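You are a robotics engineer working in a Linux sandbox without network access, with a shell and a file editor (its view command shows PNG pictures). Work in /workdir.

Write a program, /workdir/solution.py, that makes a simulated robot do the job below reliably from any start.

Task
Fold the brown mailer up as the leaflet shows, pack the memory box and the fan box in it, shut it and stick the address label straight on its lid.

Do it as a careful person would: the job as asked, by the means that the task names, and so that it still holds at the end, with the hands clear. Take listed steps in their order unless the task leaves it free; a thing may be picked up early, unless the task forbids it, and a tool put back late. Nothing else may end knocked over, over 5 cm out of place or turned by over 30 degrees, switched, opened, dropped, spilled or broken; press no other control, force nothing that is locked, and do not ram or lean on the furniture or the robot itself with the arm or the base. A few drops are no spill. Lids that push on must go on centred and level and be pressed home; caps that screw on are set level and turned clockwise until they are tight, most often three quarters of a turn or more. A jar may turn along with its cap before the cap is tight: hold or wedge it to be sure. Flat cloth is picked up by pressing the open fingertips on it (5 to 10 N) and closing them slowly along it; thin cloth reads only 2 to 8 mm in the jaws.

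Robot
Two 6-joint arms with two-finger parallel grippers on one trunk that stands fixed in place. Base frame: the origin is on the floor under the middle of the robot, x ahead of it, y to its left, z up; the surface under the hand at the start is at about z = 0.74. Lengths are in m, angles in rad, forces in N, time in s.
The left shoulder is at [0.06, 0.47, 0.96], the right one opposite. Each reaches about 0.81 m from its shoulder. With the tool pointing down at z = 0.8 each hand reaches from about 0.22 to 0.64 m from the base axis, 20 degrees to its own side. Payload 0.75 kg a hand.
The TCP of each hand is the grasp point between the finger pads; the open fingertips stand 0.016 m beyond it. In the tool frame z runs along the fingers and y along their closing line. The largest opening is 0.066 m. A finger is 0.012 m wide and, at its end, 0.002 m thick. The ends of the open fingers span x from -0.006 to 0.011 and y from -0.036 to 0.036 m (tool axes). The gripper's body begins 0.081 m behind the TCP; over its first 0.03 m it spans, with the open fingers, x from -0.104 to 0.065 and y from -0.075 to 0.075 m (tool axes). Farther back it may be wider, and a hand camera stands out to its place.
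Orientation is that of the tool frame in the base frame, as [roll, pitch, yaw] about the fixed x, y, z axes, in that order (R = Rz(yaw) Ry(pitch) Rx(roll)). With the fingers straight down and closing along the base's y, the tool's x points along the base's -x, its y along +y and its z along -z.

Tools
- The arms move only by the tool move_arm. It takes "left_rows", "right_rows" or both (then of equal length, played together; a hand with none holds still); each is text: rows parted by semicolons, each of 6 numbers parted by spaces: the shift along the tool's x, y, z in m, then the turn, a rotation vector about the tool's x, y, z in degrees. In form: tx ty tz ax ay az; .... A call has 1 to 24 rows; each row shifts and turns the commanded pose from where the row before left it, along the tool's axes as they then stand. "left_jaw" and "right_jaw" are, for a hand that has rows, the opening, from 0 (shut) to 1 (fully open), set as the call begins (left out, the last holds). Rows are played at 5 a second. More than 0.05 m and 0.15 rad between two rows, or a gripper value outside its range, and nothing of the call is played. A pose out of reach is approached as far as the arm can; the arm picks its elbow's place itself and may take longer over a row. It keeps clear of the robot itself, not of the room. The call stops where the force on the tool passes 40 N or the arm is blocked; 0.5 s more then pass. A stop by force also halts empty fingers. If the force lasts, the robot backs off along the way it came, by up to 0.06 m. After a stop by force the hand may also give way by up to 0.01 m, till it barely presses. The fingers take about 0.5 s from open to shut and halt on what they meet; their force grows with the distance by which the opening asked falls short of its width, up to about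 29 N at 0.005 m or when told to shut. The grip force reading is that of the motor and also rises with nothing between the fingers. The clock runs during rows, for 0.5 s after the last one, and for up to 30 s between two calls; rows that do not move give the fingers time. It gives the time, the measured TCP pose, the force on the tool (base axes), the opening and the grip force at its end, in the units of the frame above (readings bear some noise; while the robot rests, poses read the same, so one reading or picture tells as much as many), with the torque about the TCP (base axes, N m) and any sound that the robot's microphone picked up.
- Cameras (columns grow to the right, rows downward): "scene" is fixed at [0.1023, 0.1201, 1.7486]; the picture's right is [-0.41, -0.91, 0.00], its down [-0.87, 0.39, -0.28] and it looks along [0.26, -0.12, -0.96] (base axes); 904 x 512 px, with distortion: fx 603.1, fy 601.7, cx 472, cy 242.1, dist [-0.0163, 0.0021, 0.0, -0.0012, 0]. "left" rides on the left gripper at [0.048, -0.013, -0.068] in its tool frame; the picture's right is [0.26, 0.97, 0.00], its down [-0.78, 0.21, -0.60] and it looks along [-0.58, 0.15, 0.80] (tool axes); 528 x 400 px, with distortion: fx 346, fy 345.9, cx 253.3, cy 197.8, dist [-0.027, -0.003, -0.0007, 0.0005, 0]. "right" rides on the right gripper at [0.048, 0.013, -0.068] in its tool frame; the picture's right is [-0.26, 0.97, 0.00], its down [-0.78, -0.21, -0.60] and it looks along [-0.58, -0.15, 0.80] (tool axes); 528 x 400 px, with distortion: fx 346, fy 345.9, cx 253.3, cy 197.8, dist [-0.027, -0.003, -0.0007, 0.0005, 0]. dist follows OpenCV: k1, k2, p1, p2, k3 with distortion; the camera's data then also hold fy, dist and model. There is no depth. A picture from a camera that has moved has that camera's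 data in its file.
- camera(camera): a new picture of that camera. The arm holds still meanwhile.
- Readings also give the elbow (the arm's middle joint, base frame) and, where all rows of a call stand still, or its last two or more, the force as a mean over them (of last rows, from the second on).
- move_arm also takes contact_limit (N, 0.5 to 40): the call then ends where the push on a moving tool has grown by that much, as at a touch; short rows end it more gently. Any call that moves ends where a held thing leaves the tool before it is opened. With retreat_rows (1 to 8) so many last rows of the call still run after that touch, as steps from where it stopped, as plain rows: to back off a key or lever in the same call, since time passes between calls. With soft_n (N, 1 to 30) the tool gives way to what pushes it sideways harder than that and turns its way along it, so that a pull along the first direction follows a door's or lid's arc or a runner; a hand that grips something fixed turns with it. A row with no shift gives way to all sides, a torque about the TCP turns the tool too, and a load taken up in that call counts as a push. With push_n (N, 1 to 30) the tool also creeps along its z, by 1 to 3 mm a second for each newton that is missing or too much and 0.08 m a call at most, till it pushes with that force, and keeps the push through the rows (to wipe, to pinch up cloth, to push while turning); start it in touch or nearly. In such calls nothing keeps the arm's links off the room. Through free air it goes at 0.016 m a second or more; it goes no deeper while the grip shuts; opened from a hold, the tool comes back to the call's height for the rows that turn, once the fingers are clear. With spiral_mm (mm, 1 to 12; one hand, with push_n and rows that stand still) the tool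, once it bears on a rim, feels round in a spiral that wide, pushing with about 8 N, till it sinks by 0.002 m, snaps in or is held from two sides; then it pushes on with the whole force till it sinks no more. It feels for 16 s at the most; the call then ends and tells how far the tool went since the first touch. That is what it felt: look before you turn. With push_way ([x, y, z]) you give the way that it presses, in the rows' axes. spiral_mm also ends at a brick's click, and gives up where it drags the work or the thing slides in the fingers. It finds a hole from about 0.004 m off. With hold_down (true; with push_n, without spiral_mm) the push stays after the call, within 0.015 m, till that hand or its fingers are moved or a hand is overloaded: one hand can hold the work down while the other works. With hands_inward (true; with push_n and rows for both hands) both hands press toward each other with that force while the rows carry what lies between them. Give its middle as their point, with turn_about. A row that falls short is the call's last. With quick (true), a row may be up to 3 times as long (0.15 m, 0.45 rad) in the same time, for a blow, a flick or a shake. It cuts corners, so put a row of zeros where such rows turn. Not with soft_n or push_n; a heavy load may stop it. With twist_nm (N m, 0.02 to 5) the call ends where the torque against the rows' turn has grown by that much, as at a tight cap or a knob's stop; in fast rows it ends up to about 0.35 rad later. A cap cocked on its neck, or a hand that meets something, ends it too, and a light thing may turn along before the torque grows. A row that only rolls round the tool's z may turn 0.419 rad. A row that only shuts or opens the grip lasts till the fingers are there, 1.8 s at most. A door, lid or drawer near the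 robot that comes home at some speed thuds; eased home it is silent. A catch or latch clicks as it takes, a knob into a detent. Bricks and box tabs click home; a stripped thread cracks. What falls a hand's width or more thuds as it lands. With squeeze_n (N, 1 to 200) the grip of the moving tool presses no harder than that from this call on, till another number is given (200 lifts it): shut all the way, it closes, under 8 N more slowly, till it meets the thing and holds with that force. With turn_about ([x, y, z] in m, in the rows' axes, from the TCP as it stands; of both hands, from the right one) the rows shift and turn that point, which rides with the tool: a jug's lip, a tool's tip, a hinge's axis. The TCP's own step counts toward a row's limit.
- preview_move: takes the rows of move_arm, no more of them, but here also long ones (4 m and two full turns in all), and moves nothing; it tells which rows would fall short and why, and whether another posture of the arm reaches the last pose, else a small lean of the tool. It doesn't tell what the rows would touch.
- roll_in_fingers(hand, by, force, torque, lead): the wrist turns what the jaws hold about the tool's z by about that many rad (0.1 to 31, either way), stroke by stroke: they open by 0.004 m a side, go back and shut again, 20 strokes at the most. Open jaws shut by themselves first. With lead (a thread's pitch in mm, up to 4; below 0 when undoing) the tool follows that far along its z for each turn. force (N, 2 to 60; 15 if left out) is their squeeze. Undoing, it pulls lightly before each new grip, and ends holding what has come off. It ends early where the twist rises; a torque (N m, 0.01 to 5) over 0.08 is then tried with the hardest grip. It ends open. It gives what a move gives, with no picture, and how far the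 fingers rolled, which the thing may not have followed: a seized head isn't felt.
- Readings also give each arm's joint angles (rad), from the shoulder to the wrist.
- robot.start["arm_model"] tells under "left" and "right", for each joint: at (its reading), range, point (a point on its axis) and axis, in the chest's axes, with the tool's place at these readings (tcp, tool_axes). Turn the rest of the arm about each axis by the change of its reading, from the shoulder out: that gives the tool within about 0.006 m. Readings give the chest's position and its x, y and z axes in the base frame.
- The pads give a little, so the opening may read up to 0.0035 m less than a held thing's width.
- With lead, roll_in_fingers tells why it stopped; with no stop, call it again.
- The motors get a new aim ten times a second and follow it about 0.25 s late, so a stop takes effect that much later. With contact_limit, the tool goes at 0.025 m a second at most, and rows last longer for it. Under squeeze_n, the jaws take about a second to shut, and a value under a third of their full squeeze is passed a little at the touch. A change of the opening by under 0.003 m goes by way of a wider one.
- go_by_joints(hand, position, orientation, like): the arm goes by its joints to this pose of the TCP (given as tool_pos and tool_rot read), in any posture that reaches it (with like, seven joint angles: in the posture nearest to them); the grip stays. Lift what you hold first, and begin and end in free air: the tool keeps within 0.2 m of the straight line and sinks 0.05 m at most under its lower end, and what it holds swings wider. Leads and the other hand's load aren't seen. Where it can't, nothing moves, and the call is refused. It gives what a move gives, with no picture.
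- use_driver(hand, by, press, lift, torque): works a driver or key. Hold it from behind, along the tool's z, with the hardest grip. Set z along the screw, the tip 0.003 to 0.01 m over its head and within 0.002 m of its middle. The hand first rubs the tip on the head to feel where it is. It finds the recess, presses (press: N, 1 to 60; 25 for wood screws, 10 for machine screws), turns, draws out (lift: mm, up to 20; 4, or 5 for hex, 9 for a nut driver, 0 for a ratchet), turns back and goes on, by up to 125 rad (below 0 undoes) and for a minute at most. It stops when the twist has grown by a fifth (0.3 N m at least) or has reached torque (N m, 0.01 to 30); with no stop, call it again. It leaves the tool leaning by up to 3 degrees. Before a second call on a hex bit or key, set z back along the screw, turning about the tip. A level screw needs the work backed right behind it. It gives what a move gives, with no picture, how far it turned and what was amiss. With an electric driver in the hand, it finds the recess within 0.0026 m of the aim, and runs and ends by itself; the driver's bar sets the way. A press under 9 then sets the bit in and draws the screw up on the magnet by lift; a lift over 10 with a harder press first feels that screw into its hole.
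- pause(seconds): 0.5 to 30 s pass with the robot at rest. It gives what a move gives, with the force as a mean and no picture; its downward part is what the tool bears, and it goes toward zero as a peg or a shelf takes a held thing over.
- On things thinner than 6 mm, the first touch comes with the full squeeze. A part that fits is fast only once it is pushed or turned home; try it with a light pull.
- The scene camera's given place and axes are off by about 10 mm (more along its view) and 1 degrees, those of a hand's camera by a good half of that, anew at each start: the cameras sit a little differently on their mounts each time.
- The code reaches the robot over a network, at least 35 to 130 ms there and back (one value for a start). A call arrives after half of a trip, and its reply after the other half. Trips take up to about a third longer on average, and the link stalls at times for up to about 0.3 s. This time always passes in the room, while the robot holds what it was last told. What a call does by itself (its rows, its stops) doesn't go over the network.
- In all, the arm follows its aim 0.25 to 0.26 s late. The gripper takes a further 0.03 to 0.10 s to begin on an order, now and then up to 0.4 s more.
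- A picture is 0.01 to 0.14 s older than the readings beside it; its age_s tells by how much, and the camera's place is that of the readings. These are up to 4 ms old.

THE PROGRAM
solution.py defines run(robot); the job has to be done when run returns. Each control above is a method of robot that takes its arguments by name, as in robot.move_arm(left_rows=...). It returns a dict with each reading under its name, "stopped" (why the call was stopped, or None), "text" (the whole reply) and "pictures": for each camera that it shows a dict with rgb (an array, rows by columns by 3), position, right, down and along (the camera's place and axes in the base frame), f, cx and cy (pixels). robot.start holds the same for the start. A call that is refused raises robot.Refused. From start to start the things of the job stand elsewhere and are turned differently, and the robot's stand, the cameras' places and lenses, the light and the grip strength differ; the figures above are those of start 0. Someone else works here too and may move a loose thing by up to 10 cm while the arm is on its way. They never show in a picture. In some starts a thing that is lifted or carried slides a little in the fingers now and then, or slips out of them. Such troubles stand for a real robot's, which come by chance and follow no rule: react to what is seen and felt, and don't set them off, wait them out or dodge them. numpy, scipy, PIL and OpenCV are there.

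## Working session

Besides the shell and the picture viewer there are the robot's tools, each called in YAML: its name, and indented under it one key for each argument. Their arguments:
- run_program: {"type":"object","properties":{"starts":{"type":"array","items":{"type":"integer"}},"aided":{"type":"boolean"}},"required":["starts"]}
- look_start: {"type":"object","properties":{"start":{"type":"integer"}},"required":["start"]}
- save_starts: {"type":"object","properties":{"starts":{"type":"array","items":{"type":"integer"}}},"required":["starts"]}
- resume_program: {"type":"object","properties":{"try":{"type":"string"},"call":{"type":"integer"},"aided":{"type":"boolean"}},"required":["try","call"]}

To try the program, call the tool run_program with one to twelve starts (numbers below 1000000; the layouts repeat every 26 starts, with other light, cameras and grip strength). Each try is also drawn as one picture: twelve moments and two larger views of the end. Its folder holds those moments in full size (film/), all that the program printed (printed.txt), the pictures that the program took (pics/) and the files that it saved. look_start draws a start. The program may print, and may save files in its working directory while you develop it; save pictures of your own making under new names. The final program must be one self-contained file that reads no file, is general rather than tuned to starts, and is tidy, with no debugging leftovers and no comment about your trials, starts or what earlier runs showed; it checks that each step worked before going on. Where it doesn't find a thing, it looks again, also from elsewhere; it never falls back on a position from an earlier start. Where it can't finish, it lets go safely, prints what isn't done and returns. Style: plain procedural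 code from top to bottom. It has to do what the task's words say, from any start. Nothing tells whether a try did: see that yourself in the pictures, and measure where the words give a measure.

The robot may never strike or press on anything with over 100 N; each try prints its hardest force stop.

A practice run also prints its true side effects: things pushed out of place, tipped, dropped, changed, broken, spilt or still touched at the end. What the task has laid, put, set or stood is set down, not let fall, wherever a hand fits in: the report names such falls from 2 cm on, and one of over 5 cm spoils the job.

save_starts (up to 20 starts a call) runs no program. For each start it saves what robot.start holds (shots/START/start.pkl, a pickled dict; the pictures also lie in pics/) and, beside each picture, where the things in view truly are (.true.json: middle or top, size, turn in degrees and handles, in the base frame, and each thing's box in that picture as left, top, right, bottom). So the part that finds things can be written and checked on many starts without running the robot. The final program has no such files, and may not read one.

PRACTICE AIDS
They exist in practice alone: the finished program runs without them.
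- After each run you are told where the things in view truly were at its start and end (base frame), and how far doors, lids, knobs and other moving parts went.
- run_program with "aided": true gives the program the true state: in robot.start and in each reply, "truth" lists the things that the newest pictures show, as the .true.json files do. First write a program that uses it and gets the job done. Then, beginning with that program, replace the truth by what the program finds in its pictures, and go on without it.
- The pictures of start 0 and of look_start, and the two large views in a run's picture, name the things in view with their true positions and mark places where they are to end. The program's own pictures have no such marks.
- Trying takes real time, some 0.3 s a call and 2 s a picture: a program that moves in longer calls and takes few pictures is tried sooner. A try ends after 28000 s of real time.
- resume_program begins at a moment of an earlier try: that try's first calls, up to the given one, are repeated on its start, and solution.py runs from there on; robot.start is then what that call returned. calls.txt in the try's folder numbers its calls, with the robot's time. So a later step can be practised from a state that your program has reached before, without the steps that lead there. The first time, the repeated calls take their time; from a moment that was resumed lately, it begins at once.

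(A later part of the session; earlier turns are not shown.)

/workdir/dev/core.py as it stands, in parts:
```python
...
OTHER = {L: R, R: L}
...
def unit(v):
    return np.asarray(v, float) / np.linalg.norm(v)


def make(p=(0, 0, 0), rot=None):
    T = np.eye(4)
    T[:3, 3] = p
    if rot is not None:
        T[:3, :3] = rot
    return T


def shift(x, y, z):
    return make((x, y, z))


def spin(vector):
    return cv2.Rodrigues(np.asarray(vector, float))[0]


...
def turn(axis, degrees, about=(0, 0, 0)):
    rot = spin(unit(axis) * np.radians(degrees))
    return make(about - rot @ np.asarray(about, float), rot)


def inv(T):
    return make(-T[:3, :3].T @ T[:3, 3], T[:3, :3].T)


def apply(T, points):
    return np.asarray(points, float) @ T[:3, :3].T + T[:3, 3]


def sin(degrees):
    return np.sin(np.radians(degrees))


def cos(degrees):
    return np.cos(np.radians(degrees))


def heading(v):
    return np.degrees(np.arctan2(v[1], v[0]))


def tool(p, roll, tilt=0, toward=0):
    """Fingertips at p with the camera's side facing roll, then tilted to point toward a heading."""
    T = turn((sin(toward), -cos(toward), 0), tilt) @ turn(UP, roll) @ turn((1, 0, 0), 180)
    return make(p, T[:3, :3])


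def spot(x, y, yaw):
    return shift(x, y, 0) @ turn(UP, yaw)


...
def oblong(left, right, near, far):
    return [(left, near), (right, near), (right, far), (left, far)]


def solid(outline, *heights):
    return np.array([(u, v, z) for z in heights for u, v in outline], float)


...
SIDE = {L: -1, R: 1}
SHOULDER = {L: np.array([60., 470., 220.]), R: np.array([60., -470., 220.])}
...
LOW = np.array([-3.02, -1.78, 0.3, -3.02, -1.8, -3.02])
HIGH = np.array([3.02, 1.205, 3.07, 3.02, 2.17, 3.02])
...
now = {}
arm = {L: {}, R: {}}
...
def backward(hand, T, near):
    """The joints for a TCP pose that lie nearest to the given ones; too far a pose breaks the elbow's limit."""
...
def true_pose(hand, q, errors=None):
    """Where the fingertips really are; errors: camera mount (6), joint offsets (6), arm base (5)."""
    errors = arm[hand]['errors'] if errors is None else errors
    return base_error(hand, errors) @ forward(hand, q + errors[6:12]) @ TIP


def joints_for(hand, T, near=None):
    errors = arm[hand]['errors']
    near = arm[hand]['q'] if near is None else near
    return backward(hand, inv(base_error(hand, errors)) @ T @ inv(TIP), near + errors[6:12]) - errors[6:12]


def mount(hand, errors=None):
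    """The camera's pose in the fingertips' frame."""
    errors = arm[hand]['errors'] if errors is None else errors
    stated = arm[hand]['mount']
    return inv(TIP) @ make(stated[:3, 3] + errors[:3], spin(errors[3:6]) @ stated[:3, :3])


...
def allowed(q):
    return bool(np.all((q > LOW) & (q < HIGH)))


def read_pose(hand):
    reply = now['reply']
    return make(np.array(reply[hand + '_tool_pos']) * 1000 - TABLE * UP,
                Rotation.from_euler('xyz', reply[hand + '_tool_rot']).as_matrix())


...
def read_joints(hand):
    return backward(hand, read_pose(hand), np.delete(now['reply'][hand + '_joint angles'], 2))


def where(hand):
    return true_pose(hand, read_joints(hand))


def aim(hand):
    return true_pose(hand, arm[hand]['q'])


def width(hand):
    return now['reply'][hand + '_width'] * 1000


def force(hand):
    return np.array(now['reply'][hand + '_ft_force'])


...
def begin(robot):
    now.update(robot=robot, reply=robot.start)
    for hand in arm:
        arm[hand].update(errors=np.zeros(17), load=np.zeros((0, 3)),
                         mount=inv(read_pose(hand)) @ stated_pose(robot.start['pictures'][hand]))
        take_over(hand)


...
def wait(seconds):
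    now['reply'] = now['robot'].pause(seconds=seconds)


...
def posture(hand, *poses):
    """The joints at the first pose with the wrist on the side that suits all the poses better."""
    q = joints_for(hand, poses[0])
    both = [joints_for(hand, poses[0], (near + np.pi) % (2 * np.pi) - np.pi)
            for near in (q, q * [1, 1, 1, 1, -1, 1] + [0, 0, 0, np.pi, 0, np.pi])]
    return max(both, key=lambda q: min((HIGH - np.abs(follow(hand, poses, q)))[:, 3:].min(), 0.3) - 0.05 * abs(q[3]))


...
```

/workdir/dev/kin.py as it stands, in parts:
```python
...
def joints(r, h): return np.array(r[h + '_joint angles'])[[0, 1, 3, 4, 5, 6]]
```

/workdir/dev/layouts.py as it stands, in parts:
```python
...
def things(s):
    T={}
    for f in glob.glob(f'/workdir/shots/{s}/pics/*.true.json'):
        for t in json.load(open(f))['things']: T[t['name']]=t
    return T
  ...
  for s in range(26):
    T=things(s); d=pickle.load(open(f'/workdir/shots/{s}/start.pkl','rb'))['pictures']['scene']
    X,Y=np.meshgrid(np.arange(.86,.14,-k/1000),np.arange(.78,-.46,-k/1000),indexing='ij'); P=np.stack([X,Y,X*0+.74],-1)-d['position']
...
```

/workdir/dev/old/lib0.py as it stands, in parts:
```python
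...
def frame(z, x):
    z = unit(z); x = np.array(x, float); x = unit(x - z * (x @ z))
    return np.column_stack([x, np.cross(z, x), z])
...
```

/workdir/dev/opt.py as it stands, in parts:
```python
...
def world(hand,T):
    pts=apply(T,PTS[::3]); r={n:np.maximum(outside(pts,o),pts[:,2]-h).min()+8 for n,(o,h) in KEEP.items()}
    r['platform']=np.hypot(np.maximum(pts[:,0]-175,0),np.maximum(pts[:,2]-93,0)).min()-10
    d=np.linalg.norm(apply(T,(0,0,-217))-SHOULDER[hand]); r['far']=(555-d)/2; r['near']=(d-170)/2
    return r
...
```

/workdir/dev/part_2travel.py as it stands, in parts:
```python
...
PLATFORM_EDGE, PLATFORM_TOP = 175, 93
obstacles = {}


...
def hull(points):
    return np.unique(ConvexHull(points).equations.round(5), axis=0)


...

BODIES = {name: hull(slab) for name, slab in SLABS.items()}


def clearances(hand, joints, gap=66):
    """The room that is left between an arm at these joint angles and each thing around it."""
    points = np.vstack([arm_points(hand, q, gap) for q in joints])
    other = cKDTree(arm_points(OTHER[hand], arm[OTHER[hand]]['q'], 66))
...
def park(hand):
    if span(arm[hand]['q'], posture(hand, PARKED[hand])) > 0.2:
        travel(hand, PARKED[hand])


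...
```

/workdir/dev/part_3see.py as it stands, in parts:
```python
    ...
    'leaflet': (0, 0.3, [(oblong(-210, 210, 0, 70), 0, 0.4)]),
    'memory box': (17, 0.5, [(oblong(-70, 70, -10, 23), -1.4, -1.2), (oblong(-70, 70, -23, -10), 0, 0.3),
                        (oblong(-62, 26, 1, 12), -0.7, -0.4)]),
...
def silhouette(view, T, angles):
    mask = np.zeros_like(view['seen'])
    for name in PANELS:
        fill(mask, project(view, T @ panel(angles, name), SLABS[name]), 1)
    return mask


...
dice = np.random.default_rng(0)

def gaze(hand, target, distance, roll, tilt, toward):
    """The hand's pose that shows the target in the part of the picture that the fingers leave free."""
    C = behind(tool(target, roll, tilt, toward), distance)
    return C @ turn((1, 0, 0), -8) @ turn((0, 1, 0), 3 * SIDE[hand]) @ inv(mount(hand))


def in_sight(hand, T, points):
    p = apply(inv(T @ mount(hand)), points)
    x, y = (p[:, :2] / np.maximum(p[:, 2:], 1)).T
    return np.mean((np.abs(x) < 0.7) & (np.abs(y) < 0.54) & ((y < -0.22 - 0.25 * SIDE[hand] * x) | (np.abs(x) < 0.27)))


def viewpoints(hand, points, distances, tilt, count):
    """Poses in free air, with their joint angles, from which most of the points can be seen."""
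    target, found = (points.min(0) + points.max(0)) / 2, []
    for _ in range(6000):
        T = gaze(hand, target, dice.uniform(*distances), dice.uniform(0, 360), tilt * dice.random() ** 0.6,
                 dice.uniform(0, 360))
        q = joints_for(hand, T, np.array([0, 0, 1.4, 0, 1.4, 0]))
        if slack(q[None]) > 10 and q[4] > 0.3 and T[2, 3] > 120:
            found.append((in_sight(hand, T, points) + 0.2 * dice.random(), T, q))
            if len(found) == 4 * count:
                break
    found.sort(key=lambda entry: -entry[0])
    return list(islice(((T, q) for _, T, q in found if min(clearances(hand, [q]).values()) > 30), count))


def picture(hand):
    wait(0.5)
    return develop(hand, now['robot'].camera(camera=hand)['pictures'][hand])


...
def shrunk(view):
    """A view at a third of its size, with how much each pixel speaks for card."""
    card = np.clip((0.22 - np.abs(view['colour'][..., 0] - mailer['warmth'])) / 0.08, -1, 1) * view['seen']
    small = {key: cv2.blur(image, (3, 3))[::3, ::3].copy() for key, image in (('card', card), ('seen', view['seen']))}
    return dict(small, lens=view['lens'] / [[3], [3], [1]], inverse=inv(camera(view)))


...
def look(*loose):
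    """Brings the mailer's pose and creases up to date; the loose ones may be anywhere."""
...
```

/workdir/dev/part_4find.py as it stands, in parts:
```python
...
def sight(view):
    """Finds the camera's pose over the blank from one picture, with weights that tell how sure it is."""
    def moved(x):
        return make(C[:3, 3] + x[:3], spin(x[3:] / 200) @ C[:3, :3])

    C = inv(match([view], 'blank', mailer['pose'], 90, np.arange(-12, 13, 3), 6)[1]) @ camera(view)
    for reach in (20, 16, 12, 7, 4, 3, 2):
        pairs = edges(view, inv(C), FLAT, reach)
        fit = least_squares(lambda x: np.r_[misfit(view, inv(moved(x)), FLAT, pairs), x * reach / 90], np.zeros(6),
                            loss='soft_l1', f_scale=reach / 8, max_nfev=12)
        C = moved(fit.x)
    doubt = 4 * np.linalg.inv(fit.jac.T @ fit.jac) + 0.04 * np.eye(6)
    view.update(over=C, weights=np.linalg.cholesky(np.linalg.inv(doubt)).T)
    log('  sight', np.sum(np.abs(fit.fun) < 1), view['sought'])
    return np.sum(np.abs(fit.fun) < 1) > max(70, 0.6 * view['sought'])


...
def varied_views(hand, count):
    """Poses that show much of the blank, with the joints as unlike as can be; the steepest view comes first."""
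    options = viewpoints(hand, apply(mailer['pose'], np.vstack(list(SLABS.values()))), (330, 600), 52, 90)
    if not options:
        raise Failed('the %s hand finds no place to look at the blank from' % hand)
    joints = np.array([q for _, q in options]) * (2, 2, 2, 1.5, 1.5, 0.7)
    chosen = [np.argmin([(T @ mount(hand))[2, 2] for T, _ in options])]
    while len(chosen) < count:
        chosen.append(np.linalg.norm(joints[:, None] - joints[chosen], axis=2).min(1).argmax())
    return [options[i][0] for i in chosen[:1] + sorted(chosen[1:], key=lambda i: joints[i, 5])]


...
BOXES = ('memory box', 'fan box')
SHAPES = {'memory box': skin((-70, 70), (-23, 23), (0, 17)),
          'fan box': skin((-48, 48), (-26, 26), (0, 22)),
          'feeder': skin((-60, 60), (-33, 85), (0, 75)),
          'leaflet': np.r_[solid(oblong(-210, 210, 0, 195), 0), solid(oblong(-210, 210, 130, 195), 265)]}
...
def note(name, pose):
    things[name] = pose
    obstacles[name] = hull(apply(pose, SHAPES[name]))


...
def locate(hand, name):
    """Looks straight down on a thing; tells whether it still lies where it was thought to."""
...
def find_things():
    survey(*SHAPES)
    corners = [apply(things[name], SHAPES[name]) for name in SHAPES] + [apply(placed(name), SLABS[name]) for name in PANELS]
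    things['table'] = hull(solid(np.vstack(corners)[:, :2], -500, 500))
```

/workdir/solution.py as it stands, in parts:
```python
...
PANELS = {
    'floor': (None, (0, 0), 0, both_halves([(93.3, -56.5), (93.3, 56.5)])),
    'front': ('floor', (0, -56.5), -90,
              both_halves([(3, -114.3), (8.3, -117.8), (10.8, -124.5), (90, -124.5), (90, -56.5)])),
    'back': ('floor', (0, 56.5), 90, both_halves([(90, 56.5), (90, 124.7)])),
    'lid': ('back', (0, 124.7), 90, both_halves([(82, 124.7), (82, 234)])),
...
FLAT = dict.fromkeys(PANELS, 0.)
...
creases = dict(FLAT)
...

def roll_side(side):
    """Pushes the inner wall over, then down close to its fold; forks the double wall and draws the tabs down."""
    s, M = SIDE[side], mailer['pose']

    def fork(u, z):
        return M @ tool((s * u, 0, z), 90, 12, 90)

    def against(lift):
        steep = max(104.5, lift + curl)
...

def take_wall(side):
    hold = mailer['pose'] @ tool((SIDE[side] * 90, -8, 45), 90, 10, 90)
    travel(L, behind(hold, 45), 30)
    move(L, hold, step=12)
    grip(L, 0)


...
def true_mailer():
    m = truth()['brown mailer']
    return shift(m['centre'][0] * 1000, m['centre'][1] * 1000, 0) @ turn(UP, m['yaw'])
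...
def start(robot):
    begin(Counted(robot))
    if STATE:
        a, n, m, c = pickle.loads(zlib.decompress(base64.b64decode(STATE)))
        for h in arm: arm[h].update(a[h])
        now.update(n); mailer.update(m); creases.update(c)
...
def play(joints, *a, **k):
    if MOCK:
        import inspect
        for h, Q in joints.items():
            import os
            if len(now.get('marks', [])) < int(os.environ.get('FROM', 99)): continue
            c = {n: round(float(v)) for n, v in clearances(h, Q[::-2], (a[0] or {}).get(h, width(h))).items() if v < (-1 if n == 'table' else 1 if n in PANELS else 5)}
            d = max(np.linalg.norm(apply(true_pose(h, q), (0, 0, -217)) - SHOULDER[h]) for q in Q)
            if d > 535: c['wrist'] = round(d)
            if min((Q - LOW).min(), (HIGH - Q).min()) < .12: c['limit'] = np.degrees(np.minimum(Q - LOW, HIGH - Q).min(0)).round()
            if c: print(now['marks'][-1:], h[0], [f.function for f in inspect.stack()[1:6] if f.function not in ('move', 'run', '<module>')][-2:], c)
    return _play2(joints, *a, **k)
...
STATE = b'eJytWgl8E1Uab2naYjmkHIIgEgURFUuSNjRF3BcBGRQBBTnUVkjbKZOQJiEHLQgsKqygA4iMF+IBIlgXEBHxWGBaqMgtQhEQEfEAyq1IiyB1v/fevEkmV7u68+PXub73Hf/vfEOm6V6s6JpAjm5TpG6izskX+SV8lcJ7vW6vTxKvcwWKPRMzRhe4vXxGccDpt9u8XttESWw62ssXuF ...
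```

```bash
cd /workdir; cat > dev/dbg.py <<'E'

import pickle, copy, base64, zlib, time, traceback
np.set_printoptions(precision=1, suppress=True, linewidth=250)
MOCK = False; DATA = []; OVERRIDE = True
def log(*a):
    with open('log.txt', 'a') as f: print(*a, file=f)
def fmt(v): return '(' + ','.join('%.0f' % a for a in v) + ')'
def xyw(T): return '(%.1f,%.1f,%.1f)' % (*T[:2, 3], heading(T[:, 0]))
def short(n): return ''.join(w[0] for w in n.split())
def tell(tag='', hands=(L,)):
    M = inv(mailer['pose'])
    log(f"  #{now.get('calls',0)} {tag}", *[f"{h[0]}{fmt((M @ where(h))[:3,3])}e{fmt(M[:3,:3] @ (where(h) - aim(h))[:3,3])}F{fmt(M[:3,:3] @ force(h))}w{width(h):.1f}" for h in hands])
def tips(h):
    T = inv(mailer['pose']) @ where(h); return ' tips z %.1f %.1f' % tuple(apply(T, [(0, -width(h) / 2, 0), (0, width(h) / 2, 0)])[:, 2])
def snap(c): return now['robot'].camera(camera=c)
class Counted:
    def __init__(self, robot): self.robot = robot; self.start = robot.start; self.Refused = robot.Refused
    def __getattr__(self, name):
        def call(**k):
            r = getattr(self.robot, name)(**k); now['calls'] = now.get('calls', 0) + 1; now['clock'] = r.get('clock', now.get('clock'))
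            for t in r.get('truth') or []: now.setdefault('T', {})[t['name']] = dict(t, at=now['calls'])
            odd = {a: str(v)[:110] for a, v in r.items() if not a.startswith(('left_', 'right_', 'chest', 'stops so', 'stopped in')) and 'allow a turn' not in a and a not in ('text', 'clock', 'pictures', 'truth') and v}
            if odd and name != 'camera': log('  !!', now['calls'], odd)
            return r
        return call
_develop = develop
def develop(hand, picture):
    v = _develop(hand, picture); v['call'] = now.get('calls'); v['pic'] = {k: x for k, x in picture.items() if k != 'rgb'}
    v['reply'] = {k: x for k, x in now['reply'].items() if k.startswith(('left_', 'right_'))}; now['shots'] = now.get('shots', 0) + 1
    if not MOCK: v['png'] = cv2.imencode('.png', picture['rgb'])[1]
    return v
def keep(kind, views, **k):
    if MOCK: return
    with open('data.pkl', 'ab') as f:
        pickle.dump(dict(k, kind=kind, views=[{a: v[a] for a in ('hand', 'call', 'pic', 'reply', 'png')} if not v.get('kept') else {'call': v['call']} for v in views], arm=arm, T=now.get('T'), G=now.get('G'), calls=now['calls'],
                         mailer={a: b for a, b in mailer.items() if a != 'frame'}, creases=creases, things=things), f)
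    for v in views: v['kept'] = True
def true_thing(n):
    t = now['T'][n]; return now.get('G', np.eye(4)) @ spot(t['centre'][0] * 1000, t['centre'][1] * 1000, t['yaw'])
def gauge():
    if 'T' not in now: return
    A, B = [], []
    for n, (_, p, out, o) in PANELS.items():
        t = now['T'].get('brown mailer ' + TRUE.get(n, n))
        if t and 'ear' not in n and 'wing' not in n: A.append((*p, 0)); B.append(np.array(t['pivot'][:2]) * 1000)
    M = true_thing('brown mailer'); x = least_squares(lambda x: (apply(M @ spot(*x), A)[:, :2] - B).ravel(), np.zeros(3)).x
    now['G'] = mailer['pose'] @ inv(M @ spot(*x)); log('gauge', xyw(inv(M @ spot(*x)) @ mailer['pose']), x)
TRUE = {'front': 'front wall', 'back': 'back wall', 'tuck': 'tuck flap'}
for s in SIDE: TRUE.update({s + ' outer': s + ' outer wall', s + ' inner': s + ' inner wall', s + ' top': s + ' wall top', s + ' wing': s + ' lid wing'})
TNAME = {'feeder': 'address label', 'label': 'address label', 'leaflet': 'mailer leaflet'}
def seen_thing(name, score, pose, views):
    n = TNAME.get(name, name); keep('thing', views, name=name, score=score, pose=pose)
    log('  seen', name, '%.2f' % score, xyw(pose), *(['err', xyw(inv(true_thing(n) @ shift(0, -96 * (name == 'leaflet'), 0)) @ pose)] if n in now.get('T', {}) else []))
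_track = track
def track(views, loose, far=False):
    t0 = time.process_time(); a, P, A = _track(views, loose, far); t0 = time.process_time() - t0; TA = {}; D = None
    if 'T' in now:
        TA = {n: t['now'] for n in PANELS for t in [now['T'].get('brown mailer ' + TRUE.get(n, n))] if t and t['at'] >= views[0]['call']}; M = true_thing('brown mailer'); D = inv(M) @ P
    keep('track', views, loose=loose, TA=TA, found=(a, P, A))
    bad = D is not None and (np.hypot(*D[:2, 3]) > 5 or abs(heading(D[:, 0])) > 3 or any(abs(TA[n] - A[n]) > 12 for n in TA) or a < .6)
    log(f"#{now['calls']} look %.2f %.1fs" % (a, t0), 'moved', xyw(inv(mailer['pose']) @ P), *(['err', xyw(D), 'tilt', now['T']['brown mailer']['tilt']] if D is not None else []),
        *['%s=%.0f' % (short(n), A[n]) + ('/%.0f' % TA[n] if n in TA else '') for n in PANELS if n in loose or abs(TA.get(n, A[n]) - A[n]) > 4 or abs(A[n] - creases[n]) > 4], 'BAD' * bool(bad))
    return (1, M, {**creases, **{n: A[n] for n in loose}, **TA}) if bad and OVERRIDE else (a, P, A)
_play = play
def play(joints, *a, **k):
    for h, Q in joints.items():
        for q in Q:
            if not allowed(q): log('NOT ALLOWED', h, true_pose(h, q)[:3, 3], np.degrees(q)); break
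    return _play(joints, *a, **k)
_travel = travel
def travel(hand, T, *a, **k):
    try: return _travel(hand, T, *a, **k)
    except Failed as e:
        q0, q1 = arm[hand]['q'], posture(hand, T); log('NOWAY', e, np.degrees(q0).round(), np.degrees(q1).round(), [{n: round(float(v)) for n, v in clearances(hand, [q]).items() if v < 25} for q in (q0, q1)]); raise
def mark(name):
    now.setdefault('marks', []).append(name); wait(0.5)
    pickle.dump((arm, {k: v for k, v in now.items() if k not in ('robot',)}, mailer, creases, things, obstacles), open(f'state_{name}.pkl', 'wb')); log('MARK', name, now['calls'], 'clock %.0f cpu %.0f pics' % (now['clock'], time.process_time()), now.get('shots'))
def run(robot):
    begin(Counted(robot))
    if STATE:
        a, n, *rest = pickle.loads(zlib.decompress(base64.b64decode(STATE)))
        for h in arm: arm[h].update(a[h])
        now.update(n)
        for d, e in zip((mailer, creases, things, obstacles), rest): d.update(e)
    for step, _ in STEPS:
        if step.__name__ in now.get('marks', []): continue
        try: step()
        except Exception:
            log(''.join(traceback.format_exc().splitlines(True)[3:])[-1500:]); print('FAILED', step.__name__)
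            if MOCK: raise
            snap('scene'); return
        if step.__name__ == 'calibrate': gauge(); log(*[arm[h]['errors'] / SPREAD for h in arm], mailer['warmth'], sep='\n')
        mark(step.__name__)
        if step.__name__ == LAST: break
E
cat > dev/part_9run.py <<'E'


STEPS = [(calibrate, 'finding the mailer'), (find_things, 'finding the boxes and the label')]
E
python3 - <<'E'
s=open('/workdir/dev/part_2travel.py').read()
s=s.replace("obstacles = {}\n","").replace("SLABS.items()}\n","""SLABS.items()}

# Until the leaflet is found, the hands keep out of all the room where it can stand; left of the table they stay high.
obstacles = {'leaflet': hull(np.r_[solid(oblong(460, 900, -420, 200), 0), solid(oblong(595, 900, -420, 200), 270)]),
             'beyond': hull(solid(oblong(380, 900, 640, 900), 0, 120))}
""")
open('/workdir/dev/part_2travel.py','w').write(s)
E
cat > dev/b <<'E'
#!/bin/bash
# b <last step|-> [mark run...]: builds solution.py for practice
cd /workdir; cat dev/core.py dev/part_*.py dev/dbg.py > solution.py; echo "LAST = '$1'" >> solution.py
python3 - "$2" "$3" >> solution.py <<'P'
import sys,glob,base64,zlib,pickle,os
if sys.argv[1]:
    f=sorted(glob.glob(f'runs/{sys.argv[2]}/state_{sys.argv[1]}.pkl'),key=len)[0]; b=open(f,'rb').read(); print('STATE =',base64.b64encode(zlib.compress(b)))
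    ck=pickle.loads(b)[1]['clock']; rows=[l.split() for l in open(os.path.dirname(f)+'/calls.txt')]; rows=[r for r in rows if r[0].isdigit()]
    print(f,'counter',pickle.loads(b)[1]['calls'],'clock',ck,sorted(rows,key=lambda r:abs(float(r[1])-ck))[:2],file=sys.stderr)
else: print('STATE = None')
P
python3 -c "import ast;ast.parse(open('solution.py').read())"; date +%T
E
cat > dev/mock.py <<'E'
# dry run: an ideal robot in an ideal world. mock.py start [V: draw pictures of the blank for the calibration] 
import sys, pickle, json, runpy, os, time, inspect, numpy as np, cv2
from scipy.spatial.transform import Rotation as Rot
s = int(sys.argv[1]); VIS = 'V' in sys.argv
G = runpy.run_path('/workdir/solution.py')['run'].__globals__; globals().update({k: v for k, v in G.items() if not k.startswith('__') and k != 's'})
TT = {}
for c in ['scene', 'left', 'right']:
    for t in json.load(open(f'/workdir/shots/{s}/pics/000_{c}.true.json'))['things']: TT[t['name']] = t
tp = lambda n: spot(TT[n]['centre'][0] * 1000, TT[n]['centre'][1] * 1000, TT[n]['yaw'])
LEAF = json.load(open('/workdir/dev/leaflets.json')) if os.path.exists('/workdir/dev/leaflets.json') else {}
class Robot:
    class Refused(Exception): pass
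    def __init__(self):
        self.start = pickle.load(open(f'/workdir/shots/{s}/start.pkl', 'rb')); self.r = {k: v for k, v in self.start.items() if k not in ('arm_model', 'pictures')}; self.n = 0
    def move_arm(self, **k):
        r = self.r = dict(self.r)
        for h in ('left', 'right'):
            if h + '_rows' not in k: continue
            T = make(np.array(r[h + '_tool_pos']) * 1000 - [0, 0, 740], Rot.from_euler('xyz', r[h + '_tool_rot']).as_matrix()); q = np.delete(r[h + '_joint angles'], 2)
            rows = k[h + '_rows'].split(';')
            for row in rows:
                v = np.array(row.split(), float); assert np.linalg.norm(v[:3]) < .05 and np.linalg.norm(v[3:]) < 8.59, v
                T = T @ make(v[:3] * 1000, spin(np.radians(v[3:]))); q0 = q; q = backward(h, T, q)
                if abs(q - q0).max() > .45: print('JUMP', h, np.degrees(q0).round(), np.degrees(q).round())
            r[h + '_tool_pos'] = list((T[:3, 3] + [0, 0, 740]) / 1000); r[h + '_tool_rot'] = list(Rot.from_matrix(T[:3, :3]).as_euler('xyz')); r[h + '_joint angles'] = list(np.insert(q, 2, 0))
            if h + '_jaw' in k: r[h + '_width'] = max(k[h + '_jaw'] * .066, now.get('thick', 0) / 1000)
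        r['clock'] += .5 + .2 * len(rows)
        return r
    def go_by_joints(self, hand, position, orientation, like):
        r = self.r = dict(self.r); r[hand + '_tool_pos'] = position; r[hand + '_tool_rot'] = orientation; r[hand + '_joint angles'] = like; return r
    def pause(self, seconds): self.r['clock'] += seconds; return self.r
    def camera(self, camera):
        self.n += 1; h = camera; p = dict(self.start['pictures'][h]); C = read_pose(h) @ arm[h]['mount']
        p.update(position=(C[:3, 3] + [0, 0, 740]) / 1000, right=C[:3, 0], down=C[:3, 1], along=C[:3, 2], dist=np.zeros(5))
        if VIS:
            v = G['_develop'](h, p); m = silhouette(v, inv(G['camera'](v, ERR[h])) @ tp('brown mailer'), FLAT)[..., None]; p['rgb'] = np.uint8(m * (160, 130, 100) + (1 - m) * 120)
        return dict(pictures={h: p})
ERR = {h: np.random.default_rng(s + len(h)).normal(size=17) * SPREAD for h in arm}
os.makedirs(f'/tmp/m{s}', exist_ok=True); os.chdir(f'/tmp/m{s}'); open('log.txt', 'w')
r = Robot(); G['MOCK'] = True
def calibrate():
    mailer.update(pose=tp('brown mailer'), warmth=.5); mailer['frame'] = shrunk(picture(L)); park(R); park(L)
if not VIS: STEPS[0] = (calibrate, '')
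def fake_search(views, name, near, reach, swing=180):
    if name in things or name == 'label': return 1, (near if reach < 200 else things[name])
    if name == 'leaflet': return 1, spot(*LEAF.get(str(s), (540, -120, -90)))
    return 1, tp(TNAME.get(name, name))
G.update(search=fake_search, track=lambda *a: (1, mailer['pose'], dict(creases)), where=aim)
_grip = grip
def grip(h, gap, **k):
    w = _grip(h, gap, **k); f = inspect.stack()[1:4]; n = next((x.frame.f_locals['name'] for x in f if 'name' in x.frame.f_locals), '')
    return w if gap else {'memory box': 45, 'fan box': 51}.get(n, 8 if f[0].function in ('take_wall', 'roll_side') else 2.5)
G['grip'] = grip; G['check_hold'] = lambda *a: None
_play = play; told = {}
def play(joints, *a, **k):
    for h, Q in joints.items():
        gap = (a[0] or {}).get(h, width(h)) if a else width(h)
        c = {n: round(float(v)) for n, v in clearances(h, Q[::-2], gap).items() if v < (-2 if n == 'table' else (0 if 'P' in sys.argv else -99) if n in PANELS else -99 if n in BOXES and 'box' in str([f.function for f in inspect.stack()[1:6]]) else 3)}
        d = max(np.linalg.norm(apply(true_pose(h, q), (0, 0, -217)) - SHOULDER[h]) for q in Q)
        if d > 550: c['wrist'] = -round(d)
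        if min((Q - LOW).min(), (HIGH - Q).min()) < .045: c['q%d' % np.minimum(Q - LOW, HIGH - Q).min(0).argmin()] = round(np.degrees(min((Q - LOW).min(), (HIGH - Q).min())))
        if c:
            key = h[0] + ':' + '<'.join([f.function for f in inspect.stack()[1:9] if f.function not in ('move', 'run', '<module>', 'travel', 'until', '<lambda>', 'grip', 'settle', 'bear')][:2]); o = told.setdefault(key, {})
            for n, v in c.items(): o[n] = min(v, o.get(n, 999))
    return _play(joints, *a, **k)
G['play'] = play
try: G['run'](r); print(s, 'mock ok', round(r.r['clock']), 's', r.n, 'pics cpu %.0f' % time.process_time(), str(told).replace("'", ''))
except Exception as e: print(s, str(told).replace("'", ''), open('log.txt').read()[-700:])
E
dev/b -; python3 dev/mock.py 2 V; cat /tmp/m2/log.txt | tr '\n' ';'; python3 dev/mock.py 12 V
```

```text
21:25:17
2 {r:park<calibrate: {wrist: -572}, l:view_from<calibrate: {wrist: -551}}   sight 272 266
  sight 305 300
  sight 339 335
  sight 286 285
  sight 247 241
  sight 229 224
  sight 266 261
  sight 250 246
  sight 287 281
  sight 301 295
  sight 260 256
  sight 298 295
  sight 240 239
  sight 330 326
  sight 330 326
  sight 330 326
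  sight 330 326
  sight 330 326
  sight 330 326
  sight 330 326
  sight 330 326
  off [0.8 0.6 0.3 0.7 0.5 1.1 1.1 0.6 0.6 0.5 1.1 0.6 0.1 0.1 0.1 0.1 0.1 0.1 0.1 0.1]

  sight 272 266;  sight 305 300;  sight 339 335;  sight 286 285;  sight 247 241;  sight 229 224;  sight 266 261;  sight 250 246;  sight 287 281;  sight 301 295;  sight 260 256;  sight 298 295;  sight 240 239;  sight 330 326;  sight 330 326;  sight 330 326;  sight 330 326;  sight 330 326;  sight 330 326;  sight 330 326;  sight 330 326;  off [0.8 0.6 0.3 0.7 0.5 1.1 1.1 0.6 0.6 0.5 1.1 0.6 0.1 0.1 0.1 0.1 0.1 0.1 0.1 0.1];12 {l:view_from<calibrate: {wrist: -550}, r:view_from<calibrate: {wrist: -552}}   sight 310 306
  sight 301 297
  sight 318 320
  sight 342 339
  sight 339 336
  sight 267 265
  sight 295 290
  sight 300 297
  sight 352 347
  sight 256 252
  sight 280 275
  sight 256 250
  sight 347 347
  sight 346 344
  sight 289 284
  sight 330 332
  sight 339 337
  sight 359 355
  sight 311 307
  sight 323 318
  sight 320 319
  off [0.3 0.5 0.7 0.5 0.8 1.  0.4 0.8 0.5 0.8 0.9 0.4 0.8 0.8 0.7 0.5 0.6 0.5 0.8 0.8]
```

```bash
cd /workdir; python3 - <<'E'
s=open('/workdir/dev/part_3see.py').read()
a=s.index("def gaze("); b=s.index("def in_sight")
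s=s[:a]+'''def gaze(hand, eye, ray, roll):
    """The hand's pose with its camera at eye and the ray in the part of the picture that the fingers leave free."""
    C = tool(eye, roll, np.degrees(np.arccos(-unit(ray)[2])), heading(ray))
    return C @ turn((1, 0, 0), -8) @ turn((0, 1, 0), 3 * SIDE[hand]) @ inv(mount(hand))


'''+s[b:]
a=s.index("    for _ in range(6000):"); b=s.index("        q = joints_for(hand, T, np.array")
s=s[:a]+'''    lean, toward = tilt * dice.random(30000) ** 0.6, dice.uniform(0, 360, 30000)
    eyes = target + np.c_[sin(lean) * cos(toward), sin(lean) * sin(toward), cos(lean)] * dice.uniform(*distances, (30000, 1))
    for eye in eyes[np.linalg.norm(eyes - SHOULDER[hand], axis=1) < 660][:3000]:
        T = gaze(hand, eye, target - eye, dice.uniform(0, 360))
'''+s[b:]
open('/workdir/dev/part_3see.py','w').write(s)
E
sed -i "s/(330, 600), 52, 90/(330, 500 if hand == L else 680), 55, 90/" dev/part_4find.py
sed -i "s/except Exception as e: print(s, str/except Exception as e: print(s, repr(e), str/; s/read()\[-700:\]/read()[-400:]/" dev/mock.py
dev/b -; python3 dev/mock.py 2 V; cat /tmp/m2/log.txt | tr '\n' ';'
```

```text
21:27:52
2 TypeError("log() got an unexpected keyword argument 'sep'") {r:park<calibrate: {wrist: -572}, r:view_from<calibrate: {wrist: -554}} 274 268
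  sight 247 246
  sight 277 273
  sight 286 282
  sight 248 243
  sight 228 233
  sight 215 210
  sight 266 263
  sight 316 312
  sight 260 258
  sight 300 295
  sight 251 245
  sight 274 270
  sight 361 360
  sight 375 375
  sight 325 321
  sight 336 332
  sight 351 347
  sight 322 317
  sight 274 274
  off [0.2 0.5 0.7 0.6 0.7 1.  1.1 0.4 0.3 0.5 0.4 0.7 1.1 0.8 0.6 0.9 0.9 0.8 0.5 0.7]

  sight 263 257;  sight 274 268;  sight 247 246;  sight 277 273;  sight 286 282;  sight 248 243;  sight 228 233;  sight 215 210;  sight 266 263;  sight 316 312;  sight 260 258;  sight 300 295;  sight 251 245;  sight 274 270;  sight 361 360;  sight 375 375;  sight 325 321;  sight 336 332;  sight 351 347;  sight 322 317;  sight 274 274;  off [0.2 0.5 0.7 0.6 0.7 1.  1.1 0.4 0.3 0.5 0.4 0.7 1.1 0.8 0.6 0.9 0.9 0.8 0.5 0.7];
```

```bash
cd /workdir; sed -i "s/, mailer\['warmth'\], sep='\\\\n')/, mailer['warmth'])/" dev/dbg.py; grep -n "gauge();" dev/dbg.py
python3 - <<'E'
s=open('/workdir/dev/part_4find.py').read()
s=s.replace("    log('  sight', np.sum(np.abs(fit.fun) < 1), view['sought'])\n","    log('%d/%d' % (np.sum(np.abs(fit.fun) < 1), view['sought']), end=' '); keep('sight', [view])\n")
open('/workdir/dev/part_4find.py','w').write(s)
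s=open('/workdir/dev/dbg.py').read()
s=s.replace("def log(*a):","def log(*a, **k):").replace("print(*a, file=f)","print(*a, file=f, **k)")
open('/workdir/dev/dbg.py','w').write(s)
E
cat > dev/part_9run.py <<'E'

def probe():
    for n in LOOKS: LOOKS[n] = (LOOKS[n][0], 0, LOOKS[n][2])
    find_things()
    for n in SHAPES:
        if TNAME.get(n, n) in now.get('T', {}): note(n, true_thing(TNAME.get(n, n)) @ shift(0, -96 * (n == 'leaflet'), 0))
        elif n == 'leaflet': note(n, spot(470, -20, -90))
    for n in ('feeder', *BOXES):
        h = L if things[n][1, 3] > 0 else R
        park(OTHER[h]); locate(h, n)
    park(R); look()

STEPS = [(calibrate, 'finding the mailer'), (probe, 'finding the boxes and the label')]
E
dev/b -; python3 dev/mock.py 2 V;  python3 dev/mock.py 5
```

```text
92:        if step.__name__ == 'calibrate': gauge(); log(*[arm[h]['errors'] / SPREAD for h in arm], mailer['warmth'])
21:28:20
2 mock ok 142 s 29 pics cpu 7 {r:park<calibrate: {wrist: -572}, r:view_from<calibrate: {wrist: -554}, r:view_from<view_of: {wrist: -557}, r:park<probe: {wrist: -557}}
5 mock ok 31 s 9 pics cpu 1 {}
```

run_program:
  starts: [2,3,5,6,7,8,10,12,15,16,20,21]
  aided: true

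```text
start 2: the program ran to its end; ended at 31 s after 16 calls; force stops 0; side effects: none; picture: runs/053_start2/film.png
truly, at the start (base frame, m): brown mailer middle [0.467, 0.465, 0.741], turned -115.0 degrees; memory box middle [0.49, 0.183, 0.748], turned 59.0 degrees; brown mailer inside top [0.471, 0.463, 0.743], turned -115.0 degrees; fan box middle [0.455, 0.036, 0.751], turned 28.0 degrees; address label middle [0.409, -0.125, 0.815], turned -90.0 degrees; label feeder middle [0.435, -0.125, 0.777], turned -90.0 degrees; brown mailer right front ear middle [0.338, 0.398, 0.741], turned to -0.0 degrees (shut 90.0, open 0.0); brown mailer right outer wall middle [0.414, 0.349, 0.741], turned to -0.0 degrees (shut 90.0, open 0.0); brown mailer right wall top middle [0.398, 0.315, 0.741], turned to 0.0 degrees (shut 90.0, open 0.0); brown mailer front wall middle [0.385, 0.503, 0.741], turned to 0.0 degrees (shut 90.0, open 0.0); brown mailer right inner wall middle [0.382, 0.282, 0.741], turned to 0.0 degrees (shut 90.0, open 0.0); brown mailer right back ear middle [0.5, 0.323, 0.741], turned to 0.0 degrees (shut 90.0, open 0.0); brown mailer left front ear middle [0.435, 0.607, 0.741], turned to -0.0 degrees (shut 90.0, open 0.0); brown mailer back wall middle [0.549, 0.426, 0.741], turned to -0.0 degrees (shut 90.0, open 0.0); brown mailer left outer wall middle [0.521, 0.58, 0.741], turned to -0.0 degrees (shut 90.0, open 0.0); brown mailer right lid wing middle [0.585, 0.292, 0.741], turned to 0.0 degrees (shut 90.0, open 0.0)
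truly, at the end (base frame, m): brown mailer middle [0.467, 0.465, 0.741], turned -115.0 degrees; memory box middle [0.49, 0.183, 0.748], turned 59.0 degrees; brown mailer inside top [0.471, 0.463, 0.743], turned -115.0 degrees; fan box middle [0.455, 0.036, 0.751], turned 28.0 degrees; address label middle [0.409, -0.125, 0.815], turned -90.0 degrees; brown mailer right front ear middle [0.338, 0.398, 0.741], turned to -0.0 degrees (shut 90.0, open 0.0); brown mailer right wall top middle [0.398, 0.315, 0.741], turned to 0.0 degrees (shut 90.0, open 0.0); brown mailer right outer wall middle [0.414, 0.349, 0.741], turned to -0.0 degrees (shut 90.0, open 0.0); brown mailer right inner wall middle [0.382, 0.282, 0.741], turned to 0.0 degrees (shut 90.0, open 0.0); brown mailer front wall middle [0.385, 0.503, 0.741], turned to 0.0 degrees (shut 90.0, open 0.0); label feeder middle [0.435, -0.125, 0.777], turned -90.0 degrees; brown mailer right back ear middle [0.5, 0.323, 0.741], turned to 0.0 degrees (shut 90.0, open 0.0); brown mailer left front ear middle [0.435, 0.607, 0.741], turned to -0.0 degrees (shut 90.0, open 0.0); brown mailer back wall middle [0.549, 0.426, 0.741], turned to -0.0 degrees (shut 90.0, open 0.0); brown mailer left outer wall middle [0.521, 0.58, 0.741], turned to -0.0 degrees (shut 90.0, open 0.0); brown mailer right lid wing middle [0.585, 0.292, 0.741], turned to 0.0 degrees (shut 90.0, open 0.0)
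truly, parts that move: brown mailer right front ear turns from 90 (shut) to 0 (open) degrees: -0 at the start, -0 to -0 on the way, -0 at the end; brown mailer right outer wall turns from 90 (shut) to 0 (open) degrees: -0 at the start, -0 to -0 on the way, -0 at the end; brown mailer right wall top turns from 90 (shut) to 0 (open) degrees: 0 at the start, 0 to 0 on the way, 0 at the end; brown mailer front wall turns from 90 (shut) to 0 (open) degrees: 0 at the start, 0 to 0 on the way, 0 at the end; brown mailer right inner wall turns from 90 (shut) to 0 (open) degrees: 0 at the start, 0 to 0 on the way, 0 at the end; brown mailer right back ear turns from 90 (shut) to 0 (open) degrees: 0 at the start, 0 to 0 on the way, 0 at the end; brown mailer left front ear turns from 90 (shut) to 0 (open) degrees: -0 at the start, -0 to -0 on the way, -0 at the end; brown mailer back wall turns from 90 (shut) to 0 (open) degrees: -0 at the start, -0 to -0 on the way, -0 at the end
FAILED calibrate

start 3: the program ran to its end; ended at 21 s after 14 calls; force stops 0; side effects: none; picture: runs/053_start3/film.png
truly, at the start (base frame, m): brown mailer middle [0.366, 0.288, 0.741], turned -98.0 degrees; memory box middle [0.394, -0.054, 0.748], turned 11.0 degrees; brown mailer inside top [0.37, 0.288, 0.743], turned -98.0 degrees; fan box middle [0.432, -0.137, 0.751], turned -2.0 degrees; address label middle [0.365, -0.246, 0.815], turned -85.0 degrees; brown mailer back wall middle [0.456, 0.276, 0.741], turned to -0.0 degrees (shut 90.0, open 0.0); brown mailer right back ear middle [0.439, 0.162, 0.741], turned to 0.0 degrees (shut 90.0, open 0.0); brown mailer right outer wall middle [0.349, 0.162, 0.741], turned to -0.0 degrees (shut 90.0, open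 0.0); brown mailer front wall middle [0.277, 0.301, 0.741], turned to -0.0 degrees (shut 90.0, open 0.0); brown mailer left back ear middle [0.471, 0.39, 0.741], turned to 0.0 degrees (shut 90.0, open 0.0); brown mailer left outer wall middle [0.384, 0.415, 0.741], turned to -0.0 degrees (shut 90.0, open 0.0); brown mailer lid middle [0.544, 0.264, 0.741], turned to -0.0 degrees (shut 90.0, open 0.0); brown mailer right wall top middle [0.344, 0.125, 0.741], turned to 0.0 degrees (shut 90.0, open 0.0); brown mailer right front ear middle [0.262, 0.187, 0.741], turned to -0.0 degrees (shut 90.0, open 0.0); brown mailer left front ear middle [0.294, 0.415, 0.741], turned to -0.0 degrees (shut 90.0, open 0.0); brown mailer right lid wing middle [0.529, 0.157, 0.741], turned to 0.0 degrees (shut 90.0, open 0.0)
truly, at the end (base frame, m): brown mailer middle [0.366, 0.288, 0.741], turned -98.0 degrees; memory box middle [0.394, -0.054, 0.748], turned 11.0 degrees; brown mailer inside top [0.37, 0.288, 0.743], turned -98.0 degrees; fan box middle [0.432, -0.137, 0.751], turned -2.0 degrees; address label middle [0.365, -0.246, 0.815], turned -85.0 degrees; label feeder middle [0.391, -0.244, 0.777], turned -85.0 degrees; brown mailer left front ear middle [0.294, 0.415, 0.741], turned to -0.0 degrees (shut 90.0, open 0.0); brown mailer front wall middle [0.277, 0.301, 0.741], turned to -0.0 degrees (shut 90.0, open 0.0); brown mailer left outer wall middle [0.384, 0.415, 0.741], turned to -0.0 degrees (shut 90.0, open 0.0); brown mailer left wall top middle [0.389, 0.452, 0.741], turned to 0.0 degrees (shut 90.0, open 0.0); brown mailer right front ear middle [0.262, 0.187, 0.741], turned to -0.0 degrees (shut 90.0, open 0.0); brown mailer left inner wall middle [0.394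, 0.488, 0.741], turned to 0.0 degrees (shut 90.0, open 0.0); brown mailer right outer wall middle [0.349, 0.162, 0.741], turned to -0.0 degrees (shut 90.0, open 0.0); brown mailer left back ear middle [0.471, 0.39, 0.741], turned to 0.0 degrees (shut 90.0, open 0.0); brown mailer back wall middle [0.456, 0.276, 0.741], turned to -0.0 degrees (shut 90.0, open 0.0); brown mailer right wall top middle [0.344, 0.125, 0.741], turned to 0.0 degrees (shut 90.0, open 0.0)
truly, parts that move: brown mailer back wall turns from 90 (shut) to 0 (open) degrees: -0 at the start, -0 to -0 on the way, -0 at the end; brown mailer right back ear turns from 90 (shut) to 0 (open) degrees: 0 at the start, 0 to 0 on the way, 0 at the end; brown mailer right outer wall turns from 90 (shut) to 0 (open) degrees: -0 at the start, -0 to -0 on the way, -0 at the end; brown mailer front wall turns from 90 (shut) to 0 (open) degrees: -0 at the start, -0 to -0 on the way, -0 at the end; brown mailer left back ear turns from 90 (shut) to 0 (open) degrees: 0 at the start, 0 to 0 on the way, 0 at the end; brown mailer left outer wall turns from 90 (shut) to 0 (open) degrees: -0 at the start, -0 to -0 on the way, -0 at the end; brown mailer lid turns from 90 (shut) to 0 (open) degrees: -0 at the start, -0 to -0 on the way, -0 at the end; brown mailer right wall top turns from 90 (shut) to 0 (open) degrees: 0 at the start, 0 to 0 on the way, 0 at the end
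FAILED calibrate

start 5: the program ran to its end; ended at 45 s after 24 calls; force stops 0; side effects: none; picture: runs/053_start5/film.png
truly, at the start (base frame, m): brown mailer middle [0.384, 0.199, 0.741], turned -90.0 degrees; memory box middle [0.37, -0.095, 0.748], turned 172.0 degrees; brown mailer inside top [0.388, 0.199, 0.743], turned -90.0 degrees; fan box middle [0.366, -0.207, 0.751], turned -177.0 degrees; address label middle [0.323, -0.324, 0.815], turned -87.0 degrees; brown mailer right front ear middle [0.295, 0.084, 0.741], turned to -0.0 degrees (shut 90.0, open 0.0); brown mailer right outer wall middle [0.384, 0.071, 0.741], turned to -0.0 degrees (shut 90.0, open 0.0); brown mailer front wall middle [0.294, 0.199, 0.741], turned to 0.0 degrees (shut 90.0, open 0.0); brown mailer right inner wall middle [0.384, -0.003, 0.741], turned to 0.0 degrees (shut 90.0, open 0.0); brown mailer right wall top middle [0.384, 0.034, 0.741], turned to 0.0 degrees (shut 90.0, open 0.0); mailer leaflet middle [0.572, -0.164, 0.873], turned -92.0 degrees; label feeder middle [0.349, -0.323, 0.777], turned -87.0 degrees; brown mailer right back ear middle [0.473, 0.084, 0.741], turned to 0.0 degrees (shut 90.0, open 0.0); brown mailer back wall middle [0.475, 0.199, 0.741], turned to -0.0 degrees (shut 90.0, open 0.0); brown mailer left front ear middle [0.295, 0.314, 0.741], turned to -0.0 degrees (shut 90.0, open 0.0); brown mailer left outer wall middle [0.384, 0.326, 0.741], turned to -0.0 degrees (shut 90.0, open 0.0)
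truly, at the end (base frame, m): brown mailer middle [0.384, 0.199, 0.741], turned -90.0 degrees; memory box middle [0.37, -0.095, 0.748], turned 172.0 degrees; brown mailer inside top [0.388, 0.199, 0.743], turned -90.0 degrees; fan box middle [0.366, -0.207, 0.751], turned -177.0 degrees; address label middle [0.323, -0.324, 0.815], turned -87.0 degrees; label feeder middle [0.349, -0.323, 0.777], turned -87.0 degrees; brown mailer left front ear middle [0.295, 0.314, 0.741], turned to -0.0 degrees (shut 90.0, open 0.0); brown mailer left wall top middle [0.384, 0.364, 0.741], turned to 0.0 degrees (shut 90.0, open 0.0); brown mailer left inner wall middle [0.384, 0.401, 0.741], turned to 0.0 degrees (shut 90.0, open 0.0); mailer leaflet middle [0.572, -0.164, 0.873], turned -92.0 degrees; brown mailer front wall middle [0.294, 0.199, 0.741], turned to 0.0 degrees (shut 90.0, open 0.0); brown mailer left outer wall middle [0.384, 0.326, 0.741], turned to -0.0 degrees (shut 90.0, open 0.0); brown mailer left back ear middle [0.473, 0.314, 0.741], turned to 0.0 degrees (shut 90.0, open 0.0); brown mailer right front ear middle [0.295, 0.084, 0.741], turned to -0.0 degrees (shut 90.0, open 0.0); brown mailer right inner wall middle [0.384, -0.003, 0.741], turned to 0.0 degrees (shut 90.0, open 0.0); brown mailer back wall middle [0.475, 0.199, 0.741], turned to -0.0 degrees (shut 90.0, open 0.0)
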